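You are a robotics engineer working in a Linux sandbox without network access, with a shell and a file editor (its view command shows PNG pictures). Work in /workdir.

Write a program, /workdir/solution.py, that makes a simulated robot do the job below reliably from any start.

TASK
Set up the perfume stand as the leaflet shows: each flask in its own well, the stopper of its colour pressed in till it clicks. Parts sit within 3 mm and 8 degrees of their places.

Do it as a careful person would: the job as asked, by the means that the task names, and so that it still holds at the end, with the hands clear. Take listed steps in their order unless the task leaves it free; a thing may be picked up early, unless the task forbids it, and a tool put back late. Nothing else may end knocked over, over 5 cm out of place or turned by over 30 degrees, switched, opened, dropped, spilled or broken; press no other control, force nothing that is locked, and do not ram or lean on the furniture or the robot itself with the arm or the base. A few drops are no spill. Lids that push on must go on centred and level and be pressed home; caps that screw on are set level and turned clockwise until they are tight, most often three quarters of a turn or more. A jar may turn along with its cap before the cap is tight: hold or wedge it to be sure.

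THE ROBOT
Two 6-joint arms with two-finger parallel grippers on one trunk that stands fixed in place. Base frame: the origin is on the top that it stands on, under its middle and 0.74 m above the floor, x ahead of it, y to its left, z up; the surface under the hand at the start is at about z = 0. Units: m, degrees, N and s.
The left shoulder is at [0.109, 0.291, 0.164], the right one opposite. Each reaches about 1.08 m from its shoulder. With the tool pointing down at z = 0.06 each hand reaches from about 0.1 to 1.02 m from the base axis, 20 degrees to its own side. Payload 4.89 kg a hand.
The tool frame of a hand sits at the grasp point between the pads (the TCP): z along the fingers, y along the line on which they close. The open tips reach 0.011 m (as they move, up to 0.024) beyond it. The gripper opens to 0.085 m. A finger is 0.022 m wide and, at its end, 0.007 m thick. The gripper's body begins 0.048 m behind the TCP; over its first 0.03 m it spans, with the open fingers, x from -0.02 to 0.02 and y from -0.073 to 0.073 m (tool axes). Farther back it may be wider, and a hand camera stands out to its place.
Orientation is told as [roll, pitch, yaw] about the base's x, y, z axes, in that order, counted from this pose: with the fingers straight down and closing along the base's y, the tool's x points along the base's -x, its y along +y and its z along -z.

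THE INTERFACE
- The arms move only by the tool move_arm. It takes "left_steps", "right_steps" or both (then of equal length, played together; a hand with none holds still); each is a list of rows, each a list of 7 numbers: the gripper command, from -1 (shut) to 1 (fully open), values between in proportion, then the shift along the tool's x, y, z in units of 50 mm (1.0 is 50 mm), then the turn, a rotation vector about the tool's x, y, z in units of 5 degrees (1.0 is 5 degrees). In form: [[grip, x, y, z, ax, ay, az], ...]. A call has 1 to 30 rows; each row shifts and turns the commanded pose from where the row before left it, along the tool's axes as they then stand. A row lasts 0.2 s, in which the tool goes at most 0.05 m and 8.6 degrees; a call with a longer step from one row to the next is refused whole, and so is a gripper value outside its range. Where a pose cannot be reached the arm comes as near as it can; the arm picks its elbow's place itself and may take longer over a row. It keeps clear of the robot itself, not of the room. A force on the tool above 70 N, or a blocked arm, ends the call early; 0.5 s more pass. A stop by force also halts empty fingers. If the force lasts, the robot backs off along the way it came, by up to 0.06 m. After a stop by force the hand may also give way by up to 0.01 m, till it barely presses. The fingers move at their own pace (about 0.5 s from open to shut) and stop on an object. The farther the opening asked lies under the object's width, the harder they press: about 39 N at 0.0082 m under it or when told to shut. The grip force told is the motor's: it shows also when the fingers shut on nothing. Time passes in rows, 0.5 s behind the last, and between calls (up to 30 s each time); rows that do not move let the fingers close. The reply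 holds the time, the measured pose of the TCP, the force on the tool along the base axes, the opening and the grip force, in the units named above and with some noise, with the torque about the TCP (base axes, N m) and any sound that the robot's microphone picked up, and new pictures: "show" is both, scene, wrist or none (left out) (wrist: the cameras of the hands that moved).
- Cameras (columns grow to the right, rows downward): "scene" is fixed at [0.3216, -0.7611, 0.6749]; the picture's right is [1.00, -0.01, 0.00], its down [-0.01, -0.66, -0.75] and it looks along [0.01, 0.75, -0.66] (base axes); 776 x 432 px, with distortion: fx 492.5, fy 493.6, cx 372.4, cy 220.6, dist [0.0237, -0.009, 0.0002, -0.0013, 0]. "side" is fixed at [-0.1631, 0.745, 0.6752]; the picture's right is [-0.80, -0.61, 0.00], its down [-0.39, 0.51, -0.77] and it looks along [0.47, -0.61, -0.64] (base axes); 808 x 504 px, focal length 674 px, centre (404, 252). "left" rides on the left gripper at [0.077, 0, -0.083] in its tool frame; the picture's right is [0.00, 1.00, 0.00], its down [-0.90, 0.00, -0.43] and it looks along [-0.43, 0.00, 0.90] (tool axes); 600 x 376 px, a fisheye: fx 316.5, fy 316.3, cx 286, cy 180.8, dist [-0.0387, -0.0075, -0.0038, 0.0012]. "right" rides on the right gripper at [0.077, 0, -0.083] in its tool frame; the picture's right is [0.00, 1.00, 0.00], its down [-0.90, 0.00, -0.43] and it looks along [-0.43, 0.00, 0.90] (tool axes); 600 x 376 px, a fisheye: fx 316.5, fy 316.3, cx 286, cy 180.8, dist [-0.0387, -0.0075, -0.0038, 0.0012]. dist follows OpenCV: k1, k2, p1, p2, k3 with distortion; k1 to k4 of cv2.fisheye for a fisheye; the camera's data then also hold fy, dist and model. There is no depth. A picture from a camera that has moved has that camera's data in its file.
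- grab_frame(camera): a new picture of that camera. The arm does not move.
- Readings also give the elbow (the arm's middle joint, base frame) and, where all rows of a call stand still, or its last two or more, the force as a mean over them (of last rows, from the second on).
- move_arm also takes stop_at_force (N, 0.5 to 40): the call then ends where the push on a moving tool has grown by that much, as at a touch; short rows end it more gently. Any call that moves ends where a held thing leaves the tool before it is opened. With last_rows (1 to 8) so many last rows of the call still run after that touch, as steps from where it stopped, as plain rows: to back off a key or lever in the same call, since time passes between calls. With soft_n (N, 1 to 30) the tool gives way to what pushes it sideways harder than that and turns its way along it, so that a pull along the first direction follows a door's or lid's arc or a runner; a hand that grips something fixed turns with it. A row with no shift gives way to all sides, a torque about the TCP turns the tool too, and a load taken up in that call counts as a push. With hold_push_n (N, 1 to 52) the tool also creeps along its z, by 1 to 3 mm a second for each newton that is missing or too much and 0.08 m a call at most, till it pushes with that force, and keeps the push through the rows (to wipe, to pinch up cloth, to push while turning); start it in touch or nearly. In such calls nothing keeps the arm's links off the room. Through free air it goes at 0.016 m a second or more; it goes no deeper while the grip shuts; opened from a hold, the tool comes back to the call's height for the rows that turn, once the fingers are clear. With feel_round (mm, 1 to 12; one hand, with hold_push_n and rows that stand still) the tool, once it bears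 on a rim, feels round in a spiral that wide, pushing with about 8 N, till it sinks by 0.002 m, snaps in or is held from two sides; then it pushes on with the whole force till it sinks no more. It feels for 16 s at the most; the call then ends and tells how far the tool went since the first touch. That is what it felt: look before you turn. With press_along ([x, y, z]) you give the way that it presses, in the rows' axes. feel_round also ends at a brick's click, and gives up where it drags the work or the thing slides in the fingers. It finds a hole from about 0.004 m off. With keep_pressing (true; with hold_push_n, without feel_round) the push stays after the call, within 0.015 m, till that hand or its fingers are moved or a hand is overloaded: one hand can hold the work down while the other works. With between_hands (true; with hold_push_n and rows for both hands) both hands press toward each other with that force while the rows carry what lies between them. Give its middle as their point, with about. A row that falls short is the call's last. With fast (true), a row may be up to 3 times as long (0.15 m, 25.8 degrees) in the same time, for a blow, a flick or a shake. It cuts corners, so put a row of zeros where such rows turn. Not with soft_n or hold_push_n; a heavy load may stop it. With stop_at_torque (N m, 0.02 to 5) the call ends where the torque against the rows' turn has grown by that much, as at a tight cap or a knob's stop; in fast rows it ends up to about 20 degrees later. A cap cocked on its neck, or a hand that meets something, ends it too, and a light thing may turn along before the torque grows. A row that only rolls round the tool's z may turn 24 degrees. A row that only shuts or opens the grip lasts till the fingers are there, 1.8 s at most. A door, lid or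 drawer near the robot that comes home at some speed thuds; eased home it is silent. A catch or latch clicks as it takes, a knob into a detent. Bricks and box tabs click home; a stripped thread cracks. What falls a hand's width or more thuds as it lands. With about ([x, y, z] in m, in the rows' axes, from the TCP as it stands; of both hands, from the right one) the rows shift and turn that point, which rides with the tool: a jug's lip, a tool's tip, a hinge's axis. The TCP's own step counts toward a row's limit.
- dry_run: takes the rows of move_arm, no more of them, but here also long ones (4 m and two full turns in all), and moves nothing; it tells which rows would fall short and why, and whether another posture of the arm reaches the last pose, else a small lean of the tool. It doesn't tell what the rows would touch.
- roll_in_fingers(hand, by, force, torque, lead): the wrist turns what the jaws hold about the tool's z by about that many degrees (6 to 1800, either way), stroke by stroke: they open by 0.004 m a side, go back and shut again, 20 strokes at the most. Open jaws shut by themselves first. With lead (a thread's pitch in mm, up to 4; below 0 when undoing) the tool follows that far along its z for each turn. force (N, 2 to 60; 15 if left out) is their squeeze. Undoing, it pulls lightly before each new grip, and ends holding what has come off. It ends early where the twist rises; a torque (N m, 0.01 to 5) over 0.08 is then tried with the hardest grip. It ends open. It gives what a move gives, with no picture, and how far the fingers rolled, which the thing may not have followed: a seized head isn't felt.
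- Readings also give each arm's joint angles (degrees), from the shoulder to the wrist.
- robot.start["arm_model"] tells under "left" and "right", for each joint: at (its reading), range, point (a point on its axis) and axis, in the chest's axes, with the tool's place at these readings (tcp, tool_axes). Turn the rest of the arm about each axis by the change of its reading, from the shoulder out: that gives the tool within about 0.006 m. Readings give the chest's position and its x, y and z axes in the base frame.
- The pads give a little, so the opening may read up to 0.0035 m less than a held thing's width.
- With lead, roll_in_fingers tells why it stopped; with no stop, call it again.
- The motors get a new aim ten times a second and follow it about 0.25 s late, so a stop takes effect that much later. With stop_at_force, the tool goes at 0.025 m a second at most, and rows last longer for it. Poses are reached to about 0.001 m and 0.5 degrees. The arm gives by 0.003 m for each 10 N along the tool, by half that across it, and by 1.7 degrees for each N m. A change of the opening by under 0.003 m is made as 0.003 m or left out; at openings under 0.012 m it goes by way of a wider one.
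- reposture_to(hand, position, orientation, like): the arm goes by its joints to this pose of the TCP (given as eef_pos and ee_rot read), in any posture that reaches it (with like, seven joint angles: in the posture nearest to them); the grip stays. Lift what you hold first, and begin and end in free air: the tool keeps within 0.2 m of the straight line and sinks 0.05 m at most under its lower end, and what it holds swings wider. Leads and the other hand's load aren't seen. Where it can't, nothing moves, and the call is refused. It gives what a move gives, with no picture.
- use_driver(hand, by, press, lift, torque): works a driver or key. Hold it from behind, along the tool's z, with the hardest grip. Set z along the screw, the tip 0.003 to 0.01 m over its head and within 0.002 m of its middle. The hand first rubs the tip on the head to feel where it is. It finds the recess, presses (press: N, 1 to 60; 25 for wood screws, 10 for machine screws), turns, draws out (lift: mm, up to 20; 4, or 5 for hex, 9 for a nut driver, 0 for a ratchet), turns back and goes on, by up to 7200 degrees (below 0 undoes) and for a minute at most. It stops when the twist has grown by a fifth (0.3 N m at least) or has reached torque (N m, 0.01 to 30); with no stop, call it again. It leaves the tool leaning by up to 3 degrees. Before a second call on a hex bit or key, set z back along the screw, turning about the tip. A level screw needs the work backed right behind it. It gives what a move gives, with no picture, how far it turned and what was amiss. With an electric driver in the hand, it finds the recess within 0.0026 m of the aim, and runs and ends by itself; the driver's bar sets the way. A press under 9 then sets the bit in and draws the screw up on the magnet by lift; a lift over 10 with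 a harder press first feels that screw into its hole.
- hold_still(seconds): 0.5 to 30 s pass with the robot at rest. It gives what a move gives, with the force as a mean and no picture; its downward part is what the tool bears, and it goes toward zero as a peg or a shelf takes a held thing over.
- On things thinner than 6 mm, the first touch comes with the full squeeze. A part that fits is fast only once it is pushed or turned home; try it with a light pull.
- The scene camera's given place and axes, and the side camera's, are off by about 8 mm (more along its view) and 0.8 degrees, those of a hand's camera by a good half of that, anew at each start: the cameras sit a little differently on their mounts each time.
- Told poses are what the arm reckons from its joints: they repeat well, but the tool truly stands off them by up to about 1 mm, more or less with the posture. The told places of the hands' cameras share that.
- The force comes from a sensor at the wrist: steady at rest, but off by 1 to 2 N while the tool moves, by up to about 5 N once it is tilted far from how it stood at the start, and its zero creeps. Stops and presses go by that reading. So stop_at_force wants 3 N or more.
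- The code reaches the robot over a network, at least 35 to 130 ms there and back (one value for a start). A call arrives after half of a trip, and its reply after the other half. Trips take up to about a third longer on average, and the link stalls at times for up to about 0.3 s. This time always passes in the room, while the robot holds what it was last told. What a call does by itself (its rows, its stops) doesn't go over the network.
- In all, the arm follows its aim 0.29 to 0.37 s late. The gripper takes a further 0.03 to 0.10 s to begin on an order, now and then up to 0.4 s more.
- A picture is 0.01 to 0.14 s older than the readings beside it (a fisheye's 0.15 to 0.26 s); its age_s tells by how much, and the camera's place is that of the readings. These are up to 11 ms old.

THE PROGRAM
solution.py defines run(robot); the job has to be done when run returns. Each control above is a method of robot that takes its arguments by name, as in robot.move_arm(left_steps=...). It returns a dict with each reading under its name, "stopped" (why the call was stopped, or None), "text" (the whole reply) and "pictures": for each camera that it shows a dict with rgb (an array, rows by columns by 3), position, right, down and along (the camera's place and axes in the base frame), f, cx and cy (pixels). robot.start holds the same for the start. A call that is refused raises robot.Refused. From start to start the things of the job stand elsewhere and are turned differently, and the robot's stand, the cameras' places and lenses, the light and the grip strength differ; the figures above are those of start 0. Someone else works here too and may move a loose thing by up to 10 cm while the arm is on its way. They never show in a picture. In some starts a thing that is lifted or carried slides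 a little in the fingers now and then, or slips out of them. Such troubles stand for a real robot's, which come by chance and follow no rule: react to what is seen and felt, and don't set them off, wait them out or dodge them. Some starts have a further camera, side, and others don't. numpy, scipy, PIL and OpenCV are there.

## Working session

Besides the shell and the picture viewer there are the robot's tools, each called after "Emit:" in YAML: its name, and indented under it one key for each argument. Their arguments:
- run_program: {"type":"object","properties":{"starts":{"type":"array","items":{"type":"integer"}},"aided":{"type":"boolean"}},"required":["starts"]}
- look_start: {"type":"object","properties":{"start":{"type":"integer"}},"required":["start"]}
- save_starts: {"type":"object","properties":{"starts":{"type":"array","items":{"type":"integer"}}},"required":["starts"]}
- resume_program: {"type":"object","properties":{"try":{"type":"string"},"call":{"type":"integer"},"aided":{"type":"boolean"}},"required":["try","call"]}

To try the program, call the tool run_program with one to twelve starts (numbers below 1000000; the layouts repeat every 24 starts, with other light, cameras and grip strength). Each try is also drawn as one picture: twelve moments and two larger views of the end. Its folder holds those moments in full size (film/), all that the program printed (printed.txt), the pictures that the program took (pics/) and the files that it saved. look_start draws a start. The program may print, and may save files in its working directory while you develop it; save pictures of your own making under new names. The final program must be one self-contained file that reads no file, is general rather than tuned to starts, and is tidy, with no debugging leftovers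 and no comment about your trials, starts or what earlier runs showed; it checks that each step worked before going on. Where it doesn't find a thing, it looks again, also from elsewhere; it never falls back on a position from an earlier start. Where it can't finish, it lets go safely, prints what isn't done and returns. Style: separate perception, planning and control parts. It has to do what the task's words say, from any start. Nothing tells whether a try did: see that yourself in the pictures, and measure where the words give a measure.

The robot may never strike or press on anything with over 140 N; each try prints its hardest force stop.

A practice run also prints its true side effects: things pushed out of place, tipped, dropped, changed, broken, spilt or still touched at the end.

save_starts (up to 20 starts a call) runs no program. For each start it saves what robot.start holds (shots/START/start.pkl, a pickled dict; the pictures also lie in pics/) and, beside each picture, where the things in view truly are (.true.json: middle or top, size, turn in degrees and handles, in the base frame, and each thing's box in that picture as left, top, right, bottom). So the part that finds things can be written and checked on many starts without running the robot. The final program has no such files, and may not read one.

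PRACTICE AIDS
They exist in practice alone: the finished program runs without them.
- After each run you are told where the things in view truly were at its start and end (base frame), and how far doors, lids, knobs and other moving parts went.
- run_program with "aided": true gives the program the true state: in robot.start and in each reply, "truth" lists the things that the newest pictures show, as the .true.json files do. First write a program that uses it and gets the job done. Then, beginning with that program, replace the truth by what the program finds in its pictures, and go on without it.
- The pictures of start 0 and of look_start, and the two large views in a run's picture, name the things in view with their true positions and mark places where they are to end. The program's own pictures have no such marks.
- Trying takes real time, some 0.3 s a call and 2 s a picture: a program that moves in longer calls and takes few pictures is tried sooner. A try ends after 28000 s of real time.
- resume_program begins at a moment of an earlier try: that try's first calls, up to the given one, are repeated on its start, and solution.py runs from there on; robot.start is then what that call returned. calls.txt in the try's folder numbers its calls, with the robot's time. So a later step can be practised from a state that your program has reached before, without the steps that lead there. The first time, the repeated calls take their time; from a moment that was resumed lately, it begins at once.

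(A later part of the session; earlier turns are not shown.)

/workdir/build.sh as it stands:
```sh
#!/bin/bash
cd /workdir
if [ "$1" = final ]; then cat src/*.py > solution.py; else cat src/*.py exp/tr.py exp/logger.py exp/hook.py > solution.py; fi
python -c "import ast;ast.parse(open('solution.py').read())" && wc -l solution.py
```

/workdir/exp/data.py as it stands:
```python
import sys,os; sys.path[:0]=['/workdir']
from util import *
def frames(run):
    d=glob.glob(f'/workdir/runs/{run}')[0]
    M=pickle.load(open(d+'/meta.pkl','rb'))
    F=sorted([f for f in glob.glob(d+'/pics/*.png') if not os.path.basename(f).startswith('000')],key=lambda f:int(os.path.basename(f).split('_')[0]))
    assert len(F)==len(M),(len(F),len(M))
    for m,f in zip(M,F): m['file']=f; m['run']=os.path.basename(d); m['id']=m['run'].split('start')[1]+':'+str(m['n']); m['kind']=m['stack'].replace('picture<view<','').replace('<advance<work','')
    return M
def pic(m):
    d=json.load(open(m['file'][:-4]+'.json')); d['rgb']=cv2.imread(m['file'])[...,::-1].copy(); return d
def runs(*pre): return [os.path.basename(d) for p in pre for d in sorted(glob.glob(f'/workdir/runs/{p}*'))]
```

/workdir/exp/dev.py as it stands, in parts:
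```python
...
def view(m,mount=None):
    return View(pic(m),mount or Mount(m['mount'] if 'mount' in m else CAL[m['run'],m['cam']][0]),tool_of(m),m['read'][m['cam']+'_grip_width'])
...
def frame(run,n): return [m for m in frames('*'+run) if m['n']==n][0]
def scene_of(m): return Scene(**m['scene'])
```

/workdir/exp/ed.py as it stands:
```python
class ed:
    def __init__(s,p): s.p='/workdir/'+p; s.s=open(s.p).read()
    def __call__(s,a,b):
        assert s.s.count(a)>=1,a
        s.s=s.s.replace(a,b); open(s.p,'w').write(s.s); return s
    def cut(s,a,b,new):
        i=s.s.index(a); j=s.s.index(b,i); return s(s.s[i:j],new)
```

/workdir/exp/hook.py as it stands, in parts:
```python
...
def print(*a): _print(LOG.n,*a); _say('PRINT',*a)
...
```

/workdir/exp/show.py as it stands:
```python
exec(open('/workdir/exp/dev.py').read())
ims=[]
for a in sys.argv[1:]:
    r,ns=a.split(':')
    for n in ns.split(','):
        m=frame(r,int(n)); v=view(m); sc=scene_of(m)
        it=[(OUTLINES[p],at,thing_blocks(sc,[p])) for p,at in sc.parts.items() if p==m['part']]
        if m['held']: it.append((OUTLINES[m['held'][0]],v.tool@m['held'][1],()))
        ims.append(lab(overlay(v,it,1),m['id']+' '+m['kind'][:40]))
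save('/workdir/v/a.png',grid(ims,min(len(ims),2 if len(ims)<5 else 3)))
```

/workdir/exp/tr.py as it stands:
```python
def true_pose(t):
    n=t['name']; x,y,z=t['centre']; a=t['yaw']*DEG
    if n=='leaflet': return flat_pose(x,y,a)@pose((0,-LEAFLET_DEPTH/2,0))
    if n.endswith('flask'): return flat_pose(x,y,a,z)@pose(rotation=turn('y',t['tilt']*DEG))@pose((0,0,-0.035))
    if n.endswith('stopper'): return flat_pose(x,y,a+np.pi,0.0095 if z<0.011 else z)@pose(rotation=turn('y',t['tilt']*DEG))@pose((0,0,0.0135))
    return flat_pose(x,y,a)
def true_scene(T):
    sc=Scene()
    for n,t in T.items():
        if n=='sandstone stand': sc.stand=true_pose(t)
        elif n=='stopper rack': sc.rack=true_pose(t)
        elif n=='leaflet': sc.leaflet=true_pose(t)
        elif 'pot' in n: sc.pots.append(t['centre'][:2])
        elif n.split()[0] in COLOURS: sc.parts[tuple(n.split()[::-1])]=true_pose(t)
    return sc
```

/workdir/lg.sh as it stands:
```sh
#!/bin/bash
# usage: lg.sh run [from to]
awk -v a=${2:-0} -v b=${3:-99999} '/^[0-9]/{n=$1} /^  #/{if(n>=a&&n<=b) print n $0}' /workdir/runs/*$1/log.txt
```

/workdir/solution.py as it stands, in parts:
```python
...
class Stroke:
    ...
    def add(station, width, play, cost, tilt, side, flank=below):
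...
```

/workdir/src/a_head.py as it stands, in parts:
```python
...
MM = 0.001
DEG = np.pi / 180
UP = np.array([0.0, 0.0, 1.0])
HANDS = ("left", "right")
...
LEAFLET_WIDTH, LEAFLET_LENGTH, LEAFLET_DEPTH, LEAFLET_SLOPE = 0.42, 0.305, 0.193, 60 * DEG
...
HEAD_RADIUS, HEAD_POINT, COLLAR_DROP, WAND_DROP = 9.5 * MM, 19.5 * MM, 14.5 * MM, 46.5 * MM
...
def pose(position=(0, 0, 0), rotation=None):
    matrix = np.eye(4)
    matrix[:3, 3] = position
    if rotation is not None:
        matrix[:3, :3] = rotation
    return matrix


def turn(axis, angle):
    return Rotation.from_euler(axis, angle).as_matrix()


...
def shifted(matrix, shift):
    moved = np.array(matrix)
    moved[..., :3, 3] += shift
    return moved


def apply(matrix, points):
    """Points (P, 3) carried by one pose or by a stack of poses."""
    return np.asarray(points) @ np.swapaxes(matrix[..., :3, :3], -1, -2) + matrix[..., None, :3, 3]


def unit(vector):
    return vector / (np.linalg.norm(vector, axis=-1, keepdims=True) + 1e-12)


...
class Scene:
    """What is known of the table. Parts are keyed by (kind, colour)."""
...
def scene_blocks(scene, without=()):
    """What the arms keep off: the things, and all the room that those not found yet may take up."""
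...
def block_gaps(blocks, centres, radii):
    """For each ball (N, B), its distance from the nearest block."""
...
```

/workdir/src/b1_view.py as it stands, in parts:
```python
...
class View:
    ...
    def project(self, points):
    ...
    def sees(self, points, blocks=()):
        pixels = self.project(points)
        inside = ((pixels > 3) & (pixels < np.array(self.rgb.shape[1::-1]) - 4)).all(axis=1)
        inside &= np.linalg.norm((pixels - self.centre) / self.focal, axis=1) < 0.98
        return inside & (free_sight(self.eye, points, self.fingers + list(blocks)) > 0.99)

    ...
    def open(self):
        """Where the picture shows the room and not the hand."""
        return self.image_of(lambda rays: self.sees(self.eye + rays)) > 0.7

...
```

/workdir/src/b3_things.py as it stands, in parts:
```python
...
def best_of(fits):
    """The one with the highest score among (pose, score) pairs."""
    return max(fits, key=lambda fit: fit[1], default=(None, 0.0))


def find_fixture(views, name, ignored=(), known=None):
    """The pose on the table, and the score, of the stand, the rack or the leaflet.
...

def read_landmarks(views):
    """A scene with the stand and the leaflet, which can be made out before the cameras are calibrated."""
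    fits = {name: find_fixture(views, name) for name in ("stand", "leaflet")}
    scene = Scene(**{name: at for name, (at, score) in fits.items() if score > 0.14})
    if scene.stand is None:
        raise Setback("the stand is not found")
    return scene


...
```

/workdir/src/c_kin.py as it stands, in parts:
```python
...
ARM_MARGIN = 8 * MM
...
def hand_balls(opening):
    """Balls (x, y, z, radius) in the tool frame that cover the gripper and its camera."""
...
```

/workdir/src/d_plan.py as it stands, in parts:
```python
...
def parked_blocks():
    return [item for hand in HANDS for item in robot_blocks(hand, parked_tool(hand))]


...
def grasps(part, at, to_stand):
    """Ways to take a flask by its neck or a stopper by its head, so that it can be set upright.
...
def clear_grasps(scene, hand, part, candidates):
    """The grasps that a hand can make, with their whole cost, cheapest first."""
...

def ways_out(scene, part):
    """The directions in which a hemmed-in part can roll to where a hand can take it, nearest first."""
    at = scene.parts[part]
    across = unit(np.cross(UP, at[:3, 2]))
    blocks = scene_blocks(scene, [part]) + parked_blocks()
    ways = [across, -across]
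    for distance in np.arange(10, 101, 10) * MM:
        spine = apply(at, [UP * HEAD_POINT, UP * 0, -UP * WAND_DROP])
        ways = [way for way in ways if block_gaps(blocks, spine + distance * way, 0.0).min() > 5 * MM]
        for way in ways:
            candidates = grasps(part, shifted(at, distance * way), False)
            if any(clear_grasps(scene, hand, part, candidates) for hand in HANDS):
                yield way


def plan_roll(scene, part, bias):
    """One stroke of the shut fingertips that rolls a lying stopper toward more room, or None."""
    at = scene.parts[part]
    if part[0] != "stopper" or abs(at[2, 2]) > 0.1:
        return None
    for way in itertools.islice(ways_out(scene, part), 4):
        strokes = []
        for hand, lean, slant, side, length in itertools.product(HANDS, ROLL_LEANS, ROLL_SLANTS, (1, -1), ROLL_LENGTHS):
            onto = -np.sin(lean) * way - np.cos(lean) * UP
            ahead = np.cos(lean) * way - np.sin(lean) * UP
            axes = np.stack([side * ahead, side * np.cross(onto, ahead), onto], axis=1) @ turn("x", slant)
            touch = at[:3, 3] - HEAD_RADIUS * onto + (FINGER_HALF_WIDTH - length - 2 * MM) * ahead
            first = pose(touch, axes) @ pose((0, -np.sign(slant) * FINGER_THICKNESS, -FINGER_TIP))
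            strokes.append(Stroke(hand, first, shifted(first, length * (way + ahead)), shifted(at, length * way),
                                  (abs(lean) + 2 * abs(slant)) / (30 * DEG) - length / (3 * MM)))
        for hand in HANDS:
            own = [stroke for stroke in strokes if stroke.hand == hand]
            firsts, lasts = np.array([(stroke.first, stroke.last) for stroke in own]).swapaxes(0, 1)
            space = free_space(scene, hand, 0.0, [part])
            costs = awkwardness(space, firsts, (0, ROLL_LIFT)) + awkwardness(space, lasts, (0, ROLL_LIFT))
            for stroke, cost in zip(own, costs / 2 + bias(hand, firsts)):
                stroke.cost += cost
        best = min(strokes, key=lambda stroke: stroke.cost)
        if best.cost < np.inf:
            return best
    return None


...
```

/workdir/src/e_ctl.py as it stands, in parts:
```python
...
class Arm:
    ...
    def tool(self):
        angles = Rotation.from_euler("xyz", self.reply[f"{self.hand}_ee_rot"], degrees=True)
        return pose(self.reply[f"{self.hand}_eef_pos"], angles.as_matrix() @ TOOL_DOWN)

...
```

```bash
cd /workdir && export OMP_NUM_THREADS=1 && cat > /tmp/e.py <<'E'
import sys; sys.path.insert(0,'exp')
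from ed import ed
e=ed('src/b3_things.py')
e.cut('def read_landmarks(','    if scene.stand is None','''def read_landmarks(views):
    """A scene with the stand and the leaflet, each from its best view, so the cameras need not yet agree."""
    fits = {name: best_of(find_fixture([view], name) for view in views) for name in ("stand", "leaflet")}
    scene = Scene(**{name: at for name, (at, score) in fits.items() if score > 0.3})
''')
E
python /tmp/e.py; cat exp/why.py; python exp/why.py 022_start84 685; ./lg.sh 022_start84 480 700 | cut -c1-150 | head -40; python exp/show.py 022_start84:685; cat exp/simplan.py
```

```text
exec(open('/workdir/exp/dev.py').read())
np.set_printoptions(precision=1)
m=frame(sys.argv[1],int(sys.argv[2])); sc=scene_of(m); p=m['part']; at=sc.parts[p]; R=[]
print((np.linalg.inv(sc.leaflet)@at)[:3,2:].T*[[1],[1000]], (np.linalg.inv(true_pose(m['T']['leaflet']))@sc.leaflet)[:3,3]*1000)
for h in HANDS:
  for g in grasps(p,at,False):
    J=arm_joints(h,[g.tool,shifted(g.tool,UP*.045)])
    if not np.isfinite(J).all(): continue
    sp=free_space(sc,h,g.opening,[p]); e=Space(h,parked_tool(other_hand(h)),[],g.opening)
    R.append((sp.clearance(J).min(),f'{h} {g.width*1000:.0f} {g.opening*1000:.0f} {g.tool[:3,2]} {(J[0]/DEG).round()} slack {(joint_slack(J)/DEG).round()} self {e._gaps(J)*1000} all {sp._gaps(J)*1000}'))
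[print('  ',r[1]) for r in sorted(R)[::-1][:6]]
[[ -0.7  -0.7   0. ]
 [-84.1 -35.8   9.5]] [-0.9 -0.1  0. ]
   right 9 18 [-0.  0. -1.] [ 36.  27. 107. 134.  90.  74.] slack [49. 51.] self [11.9 56.9] all [-3.6 16.5]
   left 9 18 [-0.  0. -1.] [ 31.  24. 113. 137.  90.  -7.] slack [43. 45.] self [11.9 56.9] all [-3.6 16.5]
   right 19 25 [ 0.7 -0.5 -0.5] [ 59.  41. 102. 131. 148. -76.] slack [4. 4.] self [5.9 5.9] all [-4.5  5.9]
   right 19 25 [ 0.6 -0.5 -0.6] [ 58.  39. 103. 134. 142. -81.] slack [10. 10.] self [13.2 14.9] all [-4.8 12.8]
   right 19 25 [ 0.6 -0.4 -0.7] [ 56.  36. 104. 137. 135. -85.] slack [17. 17.] self [13.3 25.1] all [-5.2 13. ]
   right 9 24 [-0.  0. -1.] [ 36.  27. 107. 134.  90.  74.] slack [49. 51.] self [11.9 56.9] all [-5.4 15.3]
481  # track_part red stopper v=1 q=[0.64 0.  ] [0.298, -0.121, 0.009] tilt 90 err [-0.4, 0.5, -0.5] dtilt -0
484  # track_part red stopper v=1 q=[0.6 0. ] [0.297, -0.121, 0.009] tilt 90 err [-0.6, 0.4, -0.5] dtilt -0
490  # track_held red stopper q=[0.65 0.66] [0.298, -0.121, 0.054] tilt 90 err [-0.1, 0.5, 0.5] dtilt -0 prior  [-0.2, 0.4, 0.5] dtilt -0
491  # PRINT FAULT ('stopper', 'red') [ 0.384 -0.03   0.184]
492  # PRINT Setback: the right arm stopped: dropped on purpose.
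508  # update_boxes q=0.68 [0.276, -0.017] err [0.0, -0.1] 0.2 [0.299, -0.329] err [-1.0, 0.6] -0.0
508  # head_shows red stopper v=3 0.04
508  # find_part red stopper [0.5, 0.5, 0.18, 0.21, 0.16] [0.44, 0.032, 0.009] tilt 90 err [-0.2, -0.6, -0.5] dtilt -0
521  # track_part red stopper v=3 q=[0.58 0.  ] [0.44, 0.033, 0.01] tilt 89 err [-0.4, -0.4, -0.1] dtilt -1
527  # track_part orange stopper v=1 q=[0.55 0.  ] [0.207, -0.366, 0.009] tilt 90 err [-0.3, -0.8, -0.5] dtilt -0
533  # track_part orange stopper v=1 q=[0.41 0.  ] [0.206, -0.365, 0.009] tilt 90 err [-0.6, -0.4, -0.5] dtilt -0
536  # track_part orange stopper v=1 q=[0.29 0.  ] None true [0.207, -0.365, 0.01] tilt 90
536  # PRINT Setback: the orange stopper is no longer where it was.
553  # update_boxes q=0.31 [0.276, -0.017] err [0.0, -0.1] 0.2 [0.299, -0.33] err [-1.0, -0.2] 0.4
553  # head_shows orange stopper v=3 0.00
553  # find_part orange stopper [0.58, 0.25, 0.18, 0.15, 0.22] [0.207, -0.366, 0.009] tilt 90 err [-0.3, -0.9, -0.5] dtilt -0
566  # track_part orange stopper v=3 q=[0.58 0.  ] [0.207, -0.366, 0.01] tilt 91 err [-0.3, -0.7, -0.2] dtilt 1
570  # track_part orange stopper v=1 q=[0.55 0.  ] [0.207, -0.366, 0.009] tilt 90 err [-0.4, -0.6, -0.5] dtilt -0
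576  # track_part orange stopper v=1 q=[0.4 0. ] [0.206, -0.365, 0.009] tilt 90 err [-0.7, -0.1, -0.5] dtilt -0
579  # track_part orange stopper v=1 q=[0.37 0.  ] [0.206, -0.365, 0.009] tilt 90 err [-1.0, 0.4, -0.5] dtilt -0
593  # track_part orange stopper v=1 q=[0.56 0.  ] [0.453, -0.369, 0.009] tilt 90 err [-0.2, -0.1, -0.5] dtilt -0
598  # track_part orange stopper v=1 q=[0.54 0.  ] [0.452, -0.369, 0.009] tilt 90 err [-0.6, -0.0, -0.5] dtilt -0
601  # track_part orange stopper v=1 q=[0.53 0.  ] [0.453, -0.369, 0.009] tilt 90 err [-0.4, -0.0, -0.5] dtilt -0
606  # track_held orange stopper q=[0.57 0.57] [0.452, -0.369, 0.054] tilt 90 err [-0.8, -1.0, -0.1] dtilt -0 prior  [-0.7, -0.8, -0.1] dtilt -0
610  # track_held orange stopper q=[0.46 0.46] [0.31, -0.026, 0.135] tilt 0 err [-0.6, -1.0, 0.9] dtilt 0 prior  [-0.6, -1.2, 1.1] dtilt 0
610  # track_stand q=0.40 [0.275, -0.018] err [-1.1, -0.8] 0.2
622  # head_shows orange stopper v=1 0.78
622  # track_part orange stopper v=1 q=[0.44 0.  ] [0.31, -0.027, 0.089] tilt 0 err [-0.2, 0.0, -2.4] dtilt 0
635  # head_shows orange stopper v=1 0.72
635  # track_part orange stopper v=1 q=[0.45 0.  ] [0.31, -0.027, 0.088] tilt 0 err [-0.8, -0.2, -2.3] dtilt 0
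639  # track_part blue stopper v=1 q=[0.67 0.  ] [0.183, -0.319, 0.009] tilt 90 err [-0.4, -0.3, -0.5] dtilt -0
643  # track_part blue stopper v=1 q=[0.65 0.  ] [0.183, -0.319, 0.009] tilt 90 err [-0.2, -0.5, -0.5] dtilt -0
646  # track_part blue stopper v=1 q=[0.65 0.  ] [0.183, -0.319, 0.009] tilt 90 err [-0.3, -0.2, -0.5] dtilt -0
652  # track_held blue stopper q=[0.66 0.66] [0.183, -0.32, 0.054] tilt 90 err [-0.3, -0.6, -0.2] dtilt -0 prior  [-0.4, -0.5, -0.2] dtilt -0
656  # track_held blue stopper q=[0.39 0.39] [0.17, -0.021, 0.136] tilt 0 err [-0.4, -0.4, 0.6] dtilt 0 prior  [-0.5, -0.3, 0.8] dtilt 0
656  # track_stand q=0.47 [0.277, -0.017] err [0.6, 0.1] 0.2
667  # head_shows blue stopper v=1 0.83
667  # track_part blue stopper v=1 q=[0.52 0.  ] [0.171, -0.02, 0.09] tilt 0 err [-0.5, -0.2, -1.2] dtilt 0
681  # head_shows blue stopper v=1 0.83
681  # track_part blue stopper v=1 q=[0.56 0.  ] [0.171, -0.021, 0.089] tilt 0 err [-0.0, -0.9, -1.2] dtilt 0
import sys,time,re,pickle; sys.path[:0]=['/workdir']
from util import *
for f in('src/a_head.py','src/b1_view.py','src/b2_looks.py','src/c_kin.py','src/d_plan.py','exp/tr.py'): exec(open('/workdir/'+f).read())
def lying(x,y,yaw): return flat_pose(x,y,yaw,.0095)@pose(rotation=turn('y',90*DEG))@pose((0,0,.0135))
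def pts(p,at):
    B=np.array([(0,0,z,r) for z,r in((17,3),(8,9.5),(0,9.5),(-7,9.5),(-14,8),(-22,4.6),(-34,1.6),(-45,1.6))])*MM if p[0]=='stopper' else np.array([(0,0,.02,.024)]) if at[2,2]>.9 else part_balls(p)-[0,0,0,.003]
    return apply(at,B[:,:3]),B[:,3]
def gap(sc,p,at):
    bl=thing_blocks(sc,[p])+[rod((.06,s*.42,0),(.06,s*.42,.1),.08) for s in(1,-1)]+[rod((0,0,0),(0,0,.1),.05)]
    return block_gaps(bl,*pts(p,at)).min()
def layout(seed):
    r=np.random.default_rng(seed); U=r.uniform
    sc=Scene(leaflet=flat_pose(U(.54,.62),U(-.2,.15),U(-99,-78)*DEG)@pose((0,-LEAFLET_DEPTH/2,0)),pots=[(.65,.6),(.64,-.45)])
    cov=np.array(list(itertools.product(np.linspace(-.5,.5,21),(-.5,0,.5),[.3])))
    while 1:
        a=flat_pose(U(.14,.39),U(-.18,.18),(U(-110,-70) if U()<.6 else U(-180,180))*DEG)
        if block_gaps(thing_blocks(sc)+[rod((0,0,0),(0,0,.1),.05)],apply(a,cov*STAND_SIZE),0.).min()>.01: break
    sc.stand=a
    while 1:
        a=flat_pose(U(.17,.37),U(-.45,-.17),U(-115,-70)*DEG)
        if block_gaps(thing_blocks(sc)+[rod((.06,-.42,0),(.06,-.42,.1),.08)],apply(a,cov*RACK_SIZE),0.).min()>.01: break
    sc.rack=a
    for p in PARTS:
        while 1:
            at=flat_pose(U(.08,.52),U(-.09,.5),U(-3,3)) if p[0]=='flask' else lying(U(.13,.48),U(-.54,.06),U(-np.pi,np.pi))
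            c=apply(at,[(0,0,-.0135*(p[0]=='stopper'))])[0]; l=apply(np.linalg.inv(sc.leaflet),[c])[0]
            if gap(sc,p,at)>.003 and np.hypot(c[0]-.06,abs(c[1])-.42)>.145 and np.hypot(*c[:2])>.105 and (abs(l[0])>.24 or l[1]<-.035): break
        sc.parts[p]=at
    return sc
_lying=lying
def rolled(seed):
    sc=layout(seed); r=np.random.default_rng(seed+1); p=('stopper' if seed<20000 else 'flask',COLOURS[r.integers(4)])
    lying=_lying if seed<20000 else lambda x,y,a: on_table(p,flat_pose(x,y,a)@pose(rotation=turn('y',90*DEG)@turn('z',90*DEG))@pose((0,0,-.03)))
    for q in PARTS:
        if q!=p and (seed<20000 or q[0]=='flask' and r.random()<.6): sc.parts[q]=sc.home(q)
    while 1:
        x,y,a=r.uniform(.15,.45),r.uniform(-.45,.2)*(1 if seed<20000 else -1),r.uniform(-np.pi,np.pi); s=r.choice([-1,1]); d=s*np.array([-np.sin(a),np.cos(a)])
        if gap(sc,p,lying(x,y,a))<.003: continue
        for k in range(200):
            x,y=(x,y)+d*.001
            if gap(sc,p,lying(x,y,a))<.0005: break
        else: continue
        if x>0: break
    if r.random()<.6:
        for k in range(400):
            st=r.normal(0,[.001,.001,.04])
            if st[:2]@d>0.7*np.hypot(*st[:2]) and gap(sc,p,lying(*((x,y,a)+st)))>0: x,y,a=(x,y,a)+st
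            if gap(sc,p,lying(x,y,a))>.006: break
    sc.parts[p]=lying(x,y,a); return sc
def sim(seed):
    sc=layout(seed) if seed<10000 else rolled(seed); bias=lambda h,t:np.zeros(len(t)); log=[]; origins={n:getattr(sc,n) for n in BOXES}; tries=dict.fromkeys(PARTS,0)
    while 1:
        due=[p for p in PARTS if p not in sc.installed() and tries[p]<14]
        due=[p for p in due if p[0]=='flask'] or [p for p in due if ('flask',p[1]) in sc.installed()]
        if not due: break
        p=min(due,key=lambda p:tries[p]); tries[p]+=1
        pl=plan_move(sc,p,bias)
        if pl:
            sc.parts[p]=pl.goal
            if not sc.is_home(p,pl.goal): log.append('detour'+p[0][0])
            elif p[0]=='stopper':
                try: plan_press(sc,p,pl.hand,pl.grasp.tool)
                except Setback: log.append('NOPRESS')
        elif tries[p]>1:
            st=plan_roll(sc,p,bias)
            if st is None: log.append('stuck'+name_of(p)); tries[p]+=4; continue
            log.append('roll'); sc.parts[p]=st.goal
    miss=[(name_of(p),sc.parts[p][:2,3].round(2).tolist()) for p in PARTS if p not in sc.installed()]
    if miss: pickle.dump((sc.__dict__,origins),open(f'/tmp/stuck{seed}.pkl','wb'))
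    return seed,log,miss
if __name__=='__main__':
    import multiprocessing as mp
    for s,l,m in mp.Pool(2).imap(sim,eval(sys.argv[1])):
        if m or any('detour' not in x for x in l): print(s,l,m,flush=True)
    print('end')
```

View /workdir/v/a.png

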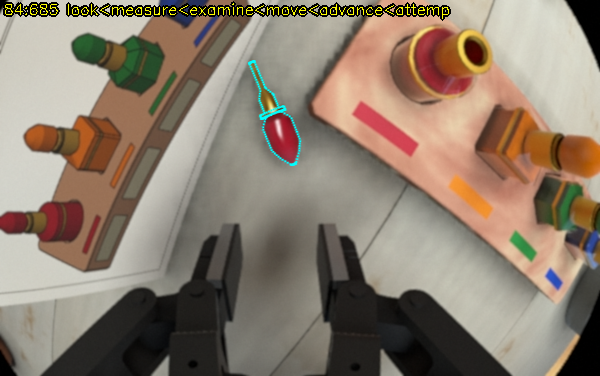

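```bash
cd /workdir && export OMP_NUM_THREADS=1 && cat > /tmp/t4.py <<'E'
exec(open('/workdir/exp/dev.py').read())
np.set_printoptions(precision=1)
m=frame('022_start84',685); sc=scene_of(m); p=m['part']; at=sc.parts[p]; R=[]
bl=scene_blocks(sc,[p])
for g in grasps(p,at,False):
    B=hand_balls(g.opening); c=apply(g.tool,B[:,:3]); r=B[:,3]+ARM_MARGIN*(B[:,3]>.014)
    G=np.array([block_gaps([b],c,r) for b in bl]); i,j=np.unravel_index(G.argmin(),G.shape)
    R.append((G.min(),f"{G.min()*1000:.1f} w{g.width*1000:.0f} o{g.opening*1000:.0f} {g.tool[:3,2]} block {i} {bl[i][1]*1000} ball {B[j]*1000}"))
for r in sorted(R)[::-1][:25]: print(r[1])
print(list(ways_out(sc,p)))
E
python /tmp/t4.py; time python exp/simplan.py "range(10000,10150)" > /tmp/sim0.txt; grep -c . /tmp/sim0.txt; grep -v "\[\]$" /tmp/sim0.txt | cut -c1-200
```

```text
-3.6 w9 o18 [-0.  0. -1.] block 2 [210.  152.5   0. ] ball [-7.6 12.4 20.   3.6]
-4.5 w19 o25 [ 0.7 -0.5 -0.5] block 5 [145.   47.5  36. ] ball [ 4.5 18.8  9.5  7. ]
-4.8 w19 o25 [ 0.6 -0.5 -0.6] block 5 [145.   47.5  36. ] ball [ 4.5 18.8  9.5  7. ]
-5.2 w19 o25 [ 0.6 -0.4 -0.7] block 5 [145.   47.5  36. ] ball [ 4.5 18.8  9.5  7. ]
-5.4 w9 o24 [-0.  0. -1.] block 2 [210.  152.5   0. ] ball [-7.6 15.4 20.   3.6]
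-5.5 w19 o25 [ 0.7 -0.6 -0.4] block 5 [145.   47.5  36. ] ball [  0.   33.5 -50.   21. ]
-5.5 w19 o25 [ 0.3 -0.3 -0.9] block 5 [145.   47.5  36. ] ball [ 4.5 18.8  9.5  7. ]
-5.6 w19 o25 [ 0.5 -0.4 -0.8] block 5 [145.   47.5  36. ] ball [ 4.5 18.8  9.5  7. ]
-5.6 w66 o75 [-0.  0. -1.] block 2 [210.  152.5   0. ] ball [ 7.6 40.8 11.2  3.6]
-5.7 w19 o25 [ 0.2 -0.2 -1. ] block 5 [145.   47.5  36. ] ball [ 4.5 18.8  9.5  7. ]
-5.7 w19 o25 [ 0.2 -0.2 -1. ] block 5 [145.   47.5  36. ] ball [ -4.5 -18.8   9.5   7. ]
-5.8 w19 o25 [ 0.4 -0.3 -0.9] block 5 [145.   47.5  36. ] ball [ 4.5 18.8  9.5  7. ]
-5.8 w19 o25 [ 0.4 -0.3 -0.9] block 5 [145.   47.5  36. ] ball [ 4.5 18.8  9.5  7. ]
-5.8 w19 o25 [ 0.4 -0.3 -0.9] block 5 [145.   47.5  36. ] ball [ -4.5 -18.8   9.5   7. ]
-6.9 w19 o31 [ 0.7 -0.5 -0.5] block 5 [145.   47.5  36. ] ball [ 4.5 21.8  9.3  7. ]
-6.9 w3 o12 [ 0.3 -0.3 -0.9] block 2 [210.  152.5   0. ] ball [ 0.  -9.4 20.   3.6]
-6.9 w3 o12 [ 0.3 -0.3 -0.9] block 2 [210.  152.5   0. ] ball [ 0.   9.4 20.   3.6]
-7.0 w19 o31 [-0.2  0.2 -1. ] block 5 [145.   47.5  36. ] ball [ -4.5 -21.8   9.3   7. ]
-7.0 w19 o31 [-0.  0. -1.] block 5 [145.   47.5  36. ] ball [ 4.5 21.8  9.3  7. ]
-7.0 w19 o31 [-0.  0. -1.] block 5 [145.   47.5  36. ] ball [ -4.5 -21.8   9.3   7. ]
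-7.0 w19 o31 [ 0.7 -0.6 -0.4] block 5 [145.   47.5  36. ] ball [ 4.5 21.8  9.3  7. ]
-7.0 w19 o31 [ 0.6 -0.5 -0.6] block 5 [145.   47.5  36. ] ball [ 4.5 21.8  9.3  7. ]
-7.0 w19 o31 [ 0.6 -0.4 -0.7] block 5 [145.   47.5  36. ] ball [ 4.5 21.8  9.3  7. ]
-7.0 w19 o31 [ 0.5 -0.4 -0.8] block 5 [145.   47.5  36. ] ball [ 4.5 21.8  9.3  7. ]
-7.0 w19 o31 [ 0.4 -0.3 -0.9] block 5 [145.   47.5  36. ] ball [ 4.5 21.8  9.3  7. ]
[]
57
10095 ['stuckred stopper', 'stuckred stopper', 'stuckred stopper'] [('red stopper', [0.06, -0.01])]
end
real	1m4.092s
user	2m5.752s
sys	0m0.330s
```

```bash
cd /workdir && export OMP_NUM_THREADS=1 && cat > /tmp/e.py <<'E'
import sys; sys.path.insert(0,'exp')
from ed import ed
e=ed('src/d_plan.py')
e.cut('def ways_out(','def plan_roll(','''def ways_out(scene, part):
    """The directions in which a hemmed-in stopper can roll to where a hand can take it, nearest first.

    Where the tip of its wand is held back, it swings about that tip.
    """
    at, blocks = scene.parts[part], scene_blocks(scene, [part]) + parked_blocks()
    across, tip = unit(np.cross(UP, at[:3, 2])), apply(at, [-UP * WAND_DROP])
    sides = [1, -1]
    for distance, side in itertools.product(np.arange(10, 101, 10) * MM, (1, -1)):
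        goal = shifted(at, side * distance * across)
        if block_gaps(blocks, tip + side * distance * across, 0.0)[0] < 5 * MM:
            goal = pose(tip[0], turn("z", side * min(distance / WAND_DROP, 30 * DEG))) @ pose(-tip[0]) @ at
        if block_gaps(blocks, apply(goal, [UP * HEAD_POINT, UP * 0]), 0.0).min() < 5 * MM:
            sides = [other for other in sides if other != side]
        if side in sides and any(clear_grasps(scene, hand, part, grasps(part, goal, False)) for hand in HANDS):
            yield side * across


''')
E
python /tmp/e.py; cat >> /tmp/t4.py <<'E'
st=plan_roll(sc,p,lambda h,t:np.zeros(len(t))); print(st and (st.hand,st.first[:3,2],(st.goal-at)[:3,3]*1000,st.cost))
E
python /tmp/t4.py | tail -2;  time python exp/simplan.py "range(10000,10150)" > /tmp/sim1.txt; grep -c . /tmp/sim1.txt; grep -v "\[\]$" /tmp/sim1.txt | cut -c1-200; grep -o roll /tmp/sim0.txt | wc -l; grep -o roll /tmp/sim1.txt | wc -l; grep -n "^68[0-9]" runs/022_start84/calls.txt | cut -c1-150; grep "^68[0-9]" runs/022_start84/log.txt | cut -c1-200
```

```text
[array([ 0.6,  0.8, -0. ])]
('right', array([ 0.,  0., -1.]), array([6.2, 7.9, 0. ]), np.float64(-2.190842065093607))
57
10095 ['stuckred stopper', 'stuckred stopper', 'stuckred stopper'] [('red stopper', [0.06, -0.01])]
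end
60
60
680:680 1020.3 s move_arm
681:681 1020.3 s grab_frame
682:682 1023.0 s move_arm
683:683 1023.8 s move_arm
684:684 1024.8 s move_arm
685:685 1024.8 s grab_frame
686:686 1026.2 s move_arm
687:687 1027.0 s move_arm
688:688 1028.8 s move_arm
689:689 1029.6 s move_arm
680 t=1020.3 l n=1  [0.1721, -0.0194, 0.1669] [-0.2, -0.4, 75.0] F=[-0.3, -1.4, -1.3] w=0.0327   | _faulty<picture<view<confirm<press<advance<attempt<work<attempt
681 PIC left ('stopper', 'blue') picture<view<confirm<press<advance<attempt<work<attempt
682 t=1023.0 l n=9  [0.4038, 0.0854, 0.0875] [0.3, 15.0, 120.4] F=[-0.8, -1.3, -1.9] w=0.0327   | _faulty<_reach<follow<travel<look<measure<examine<move<advance<attempt<work<attempt
683 t=1023.8 l n=1  [0.4049, 0.0848, 0.0899] [0.2, 15.0, 119.8] F=[-0.3, -1.2, -2.4] w=0.0327   | _faulty<_reach<follow<travel<look<measure<examine<move<advance<attempt<work<attempt
684 t=1024.8 l n=1  [0.4048, 0.0848, 0.0899] [0.2, 15.0, 119.8] F=[-0.3, -1.3, -2.0] w=0.0327   | _faulty<picture<view<look<measure<examine<move<advance<attempt<work<attempt
685 PIC left ('stopper', 'red') picture<view<look<measure<examine<move<advance<attempt<work<attempt
686 t=1026.2 l n=2  [0.4048, 0.0848, 0.0899] [0.2, 15.0, 119.8] F=[-0.8, -1.5, -2.2] w=0.0327   | _faulty<free_hand<attempt<recover<work<attempt
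687 t=1027.0 l n=1  [0.4048, 0.0848, 0.0899] [0.2, 15.0, 119.8] F=[-0.7, -1.3, -2.4] w=0.0327   | _faulty<grip<free_hand<attempt<recover<work<attempt
688 t=1028.8 l n=6  [0.4046, 0.0846, 0.1396] [0.2, 15.0, 119.8] F=[-0.8, -1.0, -2.2] w=0.0327   | _faulty<_reach<follow<line<free_hand<attempt<recover<work<attempt
689 t=1029.6 l n=1  [0.4046, 0.0846, 0.1395] [0.2, 15.0, 119.8] F=[-0.6, -1.1, -2.0] w=0.0327   | _faulty<grip<free_hand<attempt<recover<work<attempt
real	1m4.866s
user	2m6.403s
sys	0m0.242s
```

```bash
cd /workdir && ./build.sh
```

```text
2038 solution.py
```

Emit:
resume_program:
  try: "022_start84"
  call: 689
  aided: true

```text
start 84: the program ran to its end; ended at 1486 s after 348 calls; force stops 0; side effects: none; picture: runs/023_start84/film.png
truly, at the start (base frame, m): sandstone stand middle [0.276, -0.017, 0.018], turned 177.0 degrees; red flask middle [0.201, 0.259, 0.035], turned -174.0 degrees; orange flask middle [0.317, 0.349, 0.035], turned -123.0 degrees; green flask middle [0.251, 0.141, 0.035], turned -23.0 degrees; blue flask middle [0.56, 0.24, 0.035], turned -20.0 degrees; red stopper middle [0.298, -0.121, 0.01], turned -3.0 degrees; orange stopper middle [0.207, -0.365, 0.01], turned -23.0 degrees; green stopper middle [0.199, -0.15, 0.01], turned -71.0 degrees; blue stopper middle [0.183, -0.319, 0.01], turned 131.0 degrees; leaflet middle [0.569, -0.03, 0.133], turned -84.0 degrees; stopper rack middle [0.3, -0.33, 0.02], turned -90.0 degrees; clay pot middle [0.66, 0.49, 0.046], turned -90.0 degrees
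truly, at the end (base frame, m): sandstone stand middle [0.277, -0.018, 0.018], turned 177.0 degrees; red flask middle [0.381, -0.031, 0.054], turned 147.0 degrees; orange flask middle [0.311, -0.028, 0.054], turned -93.0 degrees; green flask middle [0.242, -0.024, 0.054], turned -63.0 degrees; blue flask middle [0.172, -0.021, 0.054], turned -3.0 degrees; red stopper middle [0.381, -0.031, 0.09], turned -151.0 degrees; orange stopper middle [0.311, -0.028, 0.09], turned -12.0 degrees; green stopper middle [0.242, -0.024, 0.09], turned 12.0 degrees; blue stopper middle [0.172, -0.021, 0.09], turned -121.0 degrees
126 Setback: the green stopper gave no click.
174 Setback: the blue stopper gave no click.
253 Setback: the orange stopper gave no click.
348 The perfume stand is set up.
```

```bash
cd /workdir && ./lg.sh 023_start84 253 400 | cut -c1-160; ./build.sh final; awk 'length>110{print FILENAME":"FNR": "length}' src/*.py | wc -l; awk 'length>120{print FILENAME":"FNR": "length}' src/*.py; python -m pyflakes solution.py 2>&1 | head; python - <<'E'
import ast,re
s=open('/workdir/solution.py').read(); t=ast.parse(s)
names=set()
for n in ast.walk(t):
    if isinstance(n,(ast.FunctionDef,ast.ClassDef)): names.add(n.name)
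    if isinstance(n,ast.Name) and isinstance(n.ctx,ast.Store): names.add(n.id)
    if isinstance(n,ast.Attribute) and isinstance(n.ctx,ast.Store): names.add(n.attr)
    if isinstance(n,ast.alias): names.add(n.asname or n.name)
    if isinstance(n,ast.arg): names.add(n.arg)
print([n for n in names if len(re.findall(r'\b'+n+r'\b',s))<2])
E
```

```text
253  # head_shows orange stopper v=1 0.77
253  # track_part orange stopper v=1 q=[0.36 0.  ] [0.311, -0.028, 0.089] tilt 0 err [-0.6, -0.4, -0.5] dtilt 0
253  # PRINT Setback: the orange stopper gave no click.
261  # head_shows orange stopper v=1 0.80
261  # track_part orange stopper v=1 q=[0.37 0.  ] [0.312, -0.028, 0.089] tilt 0 err [-0.4, -0.5, -0.9] dtilt 0
279  # head_shows orange stopper v=1 0.80
279  # track_part orange stopper v=1 q=[0.38 0.  ] [0.311, -0.028, 0.089] tilt 0 err [0.1, -0.3, -1.3] dtilt 0
283  # track_part red stopper v=1 q=[0.59 0.  ] [0.44, 0.032, 0.009] tilt 90 err [0.0, -0.7, -0.5] dtilt -0
294  # track_part red stopper v=1 q=[0.55 0.  ] [0.447, 0.04, 0.009] tilt 90 err [-0.3, -0.8, 0.5] dtilt -0
298  # track_part red stopper v=1 q=[0.55 0.  ] [0.447, 0.04, 0.009] tilt 90 err [-0.4, -0.8, 0.5] dtilt -0
303  # track_part red stopper v=1 q=[0.56 0.  ] [0.447, 0.04, 0.009] tilt 90 err [-0.5, -1.0, 0.5] dtilt -0
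306  # track_part red stopper v=1 q=[0.58 0.  ] [0.447, 0.04, 0.009] tilt 90 err [-0.3, -1.0, 0.5] dtilt -0
312  # track_held red stopper q=[0.5 0.5] [0.446, 0.04, 0.054] tilt 90 err [0.2, -0.1, 1.5] dtilt -1 prior  [0.6, -0.0, 1.5] dtilt -1
316  # track_held red stopper q=[0.41 0.5 ] [0.381, -0.032, 0.133] tilt 2 err [-0.7, -1.6, 0.5] dtilt 1 prior  [-1.2, -1.7, 2.1] dtilt -1
316  # track_stand q=0.42 [0.277, -0.018] err [-0.3, 0.0] 0.2
327  # head_shows red stopper v=1 0.83
327  # track_part red stopper v=1 q=[0.39 0.  ] [0.381, -0.031, 0.09] tilt 0 err [-0.0, -0.2, -1.4] dtilt 0
338  # head_shows red stopper v=1 0.82
338  # track_part red stopper v=1 q=[0.41 0.  ] [0.381, -0.031, 0.089] tilt 0 err [0.1, -0.4, -1.1] dtilt 0
346  # update_boxes q=0.65 [0.277, -0.018] err [0.0, 0.0] 0.2 [0.299, -0.33] err [-1.0, -0.1] 0.0
346  # head_shows red stopper v=2 0.85
346  # head_shows orange stopper v=2 0.86
346  # head_shows green stopper v=2 0.87
346  # head_shows blue stopper v=2 0.87
348  # PRINT The perfume stand is set up.
1959 solution.py
10
python3.13: No module named pyflakes
['__call__', '_eye', 'run']
```

View /workdir/runs/023_start84/film.png

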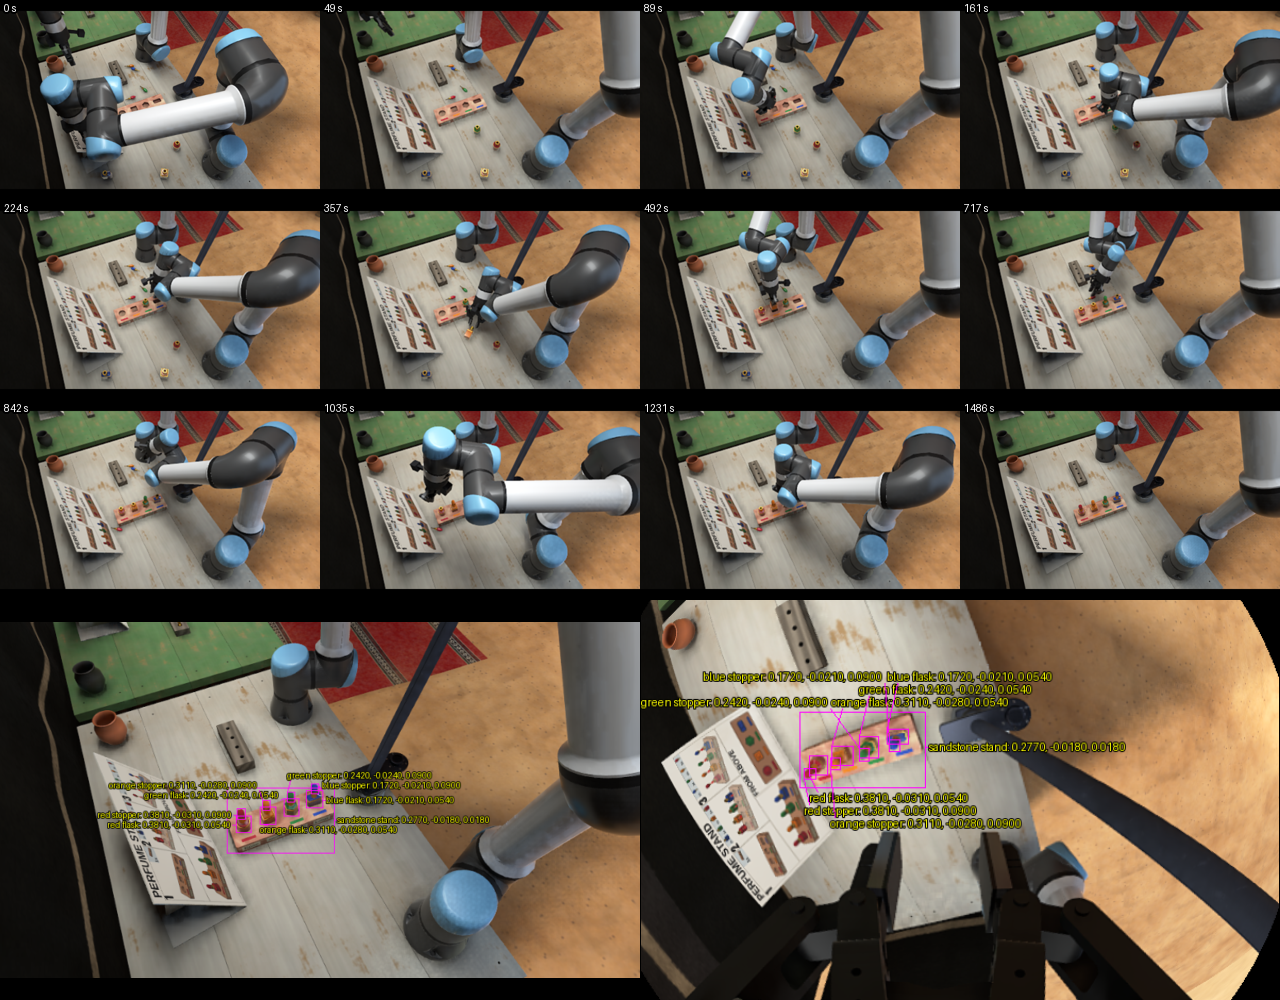

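```bash
cd /workdir && export OMP_NUM_THREADS=1 && cat > /tmp/t5.py <<'E'
exec(open('/workdir/exp/dev.py').read())
acc=0;W=0
X,Y=np.meshgrid(np.linspace(-.21,.21,1100),np.linspace(.305,0,800))
for r in runs('021','023'):
  for m in frames(r):
    if 'leaflet' not in m['T'] or m['held']: continue
    v=view(m); L=scene_of(frames(r)[-1]).leaflet@pose(rotation=turn('x',LEAFLET_SLOPE))
    if 'prepare' not in m['kind'] and 'look' not in m['kind']: continue
    P=apply(L,np.stack([X,Y,0*X],-1)[::8,::8].reshape(-1,3)); s=v.sees(P).reshape(X[::8,::8].shape)
    if s.mean()<.8 or (v.eye-L[:3,3])@L[:3,2]<.1: continue
    px=v.project(apply(L,np.stack([X,Y,0*X],-1).reshape(-1,3))).reshape(*X.shape,2).astype(np.float32)
    a=cv2.contourArea(np.vstack([px[0,::50],px[::50,-1],px[-1,::-50],px[::-50,0]]))*s.mean()**3
    if a>W: W=a; acc=cv2.remap(v.rgb,px,None,cv2.INTER_CUBIC); best=m['id']
print(best,W)
m=[m for m in frames('023_start84') if 'look_over' in m['kind']]
ims=np.vstack([cv2.resize(view(k).rgb,(638,400)) for k in m[-2:]])
cv2.imwrite('/workdir/v/a.png',np.hstack([acc,ims])[...,::-1])
E
python /tmp/t5.py
```

```text
84:342 35281.59286111054
```

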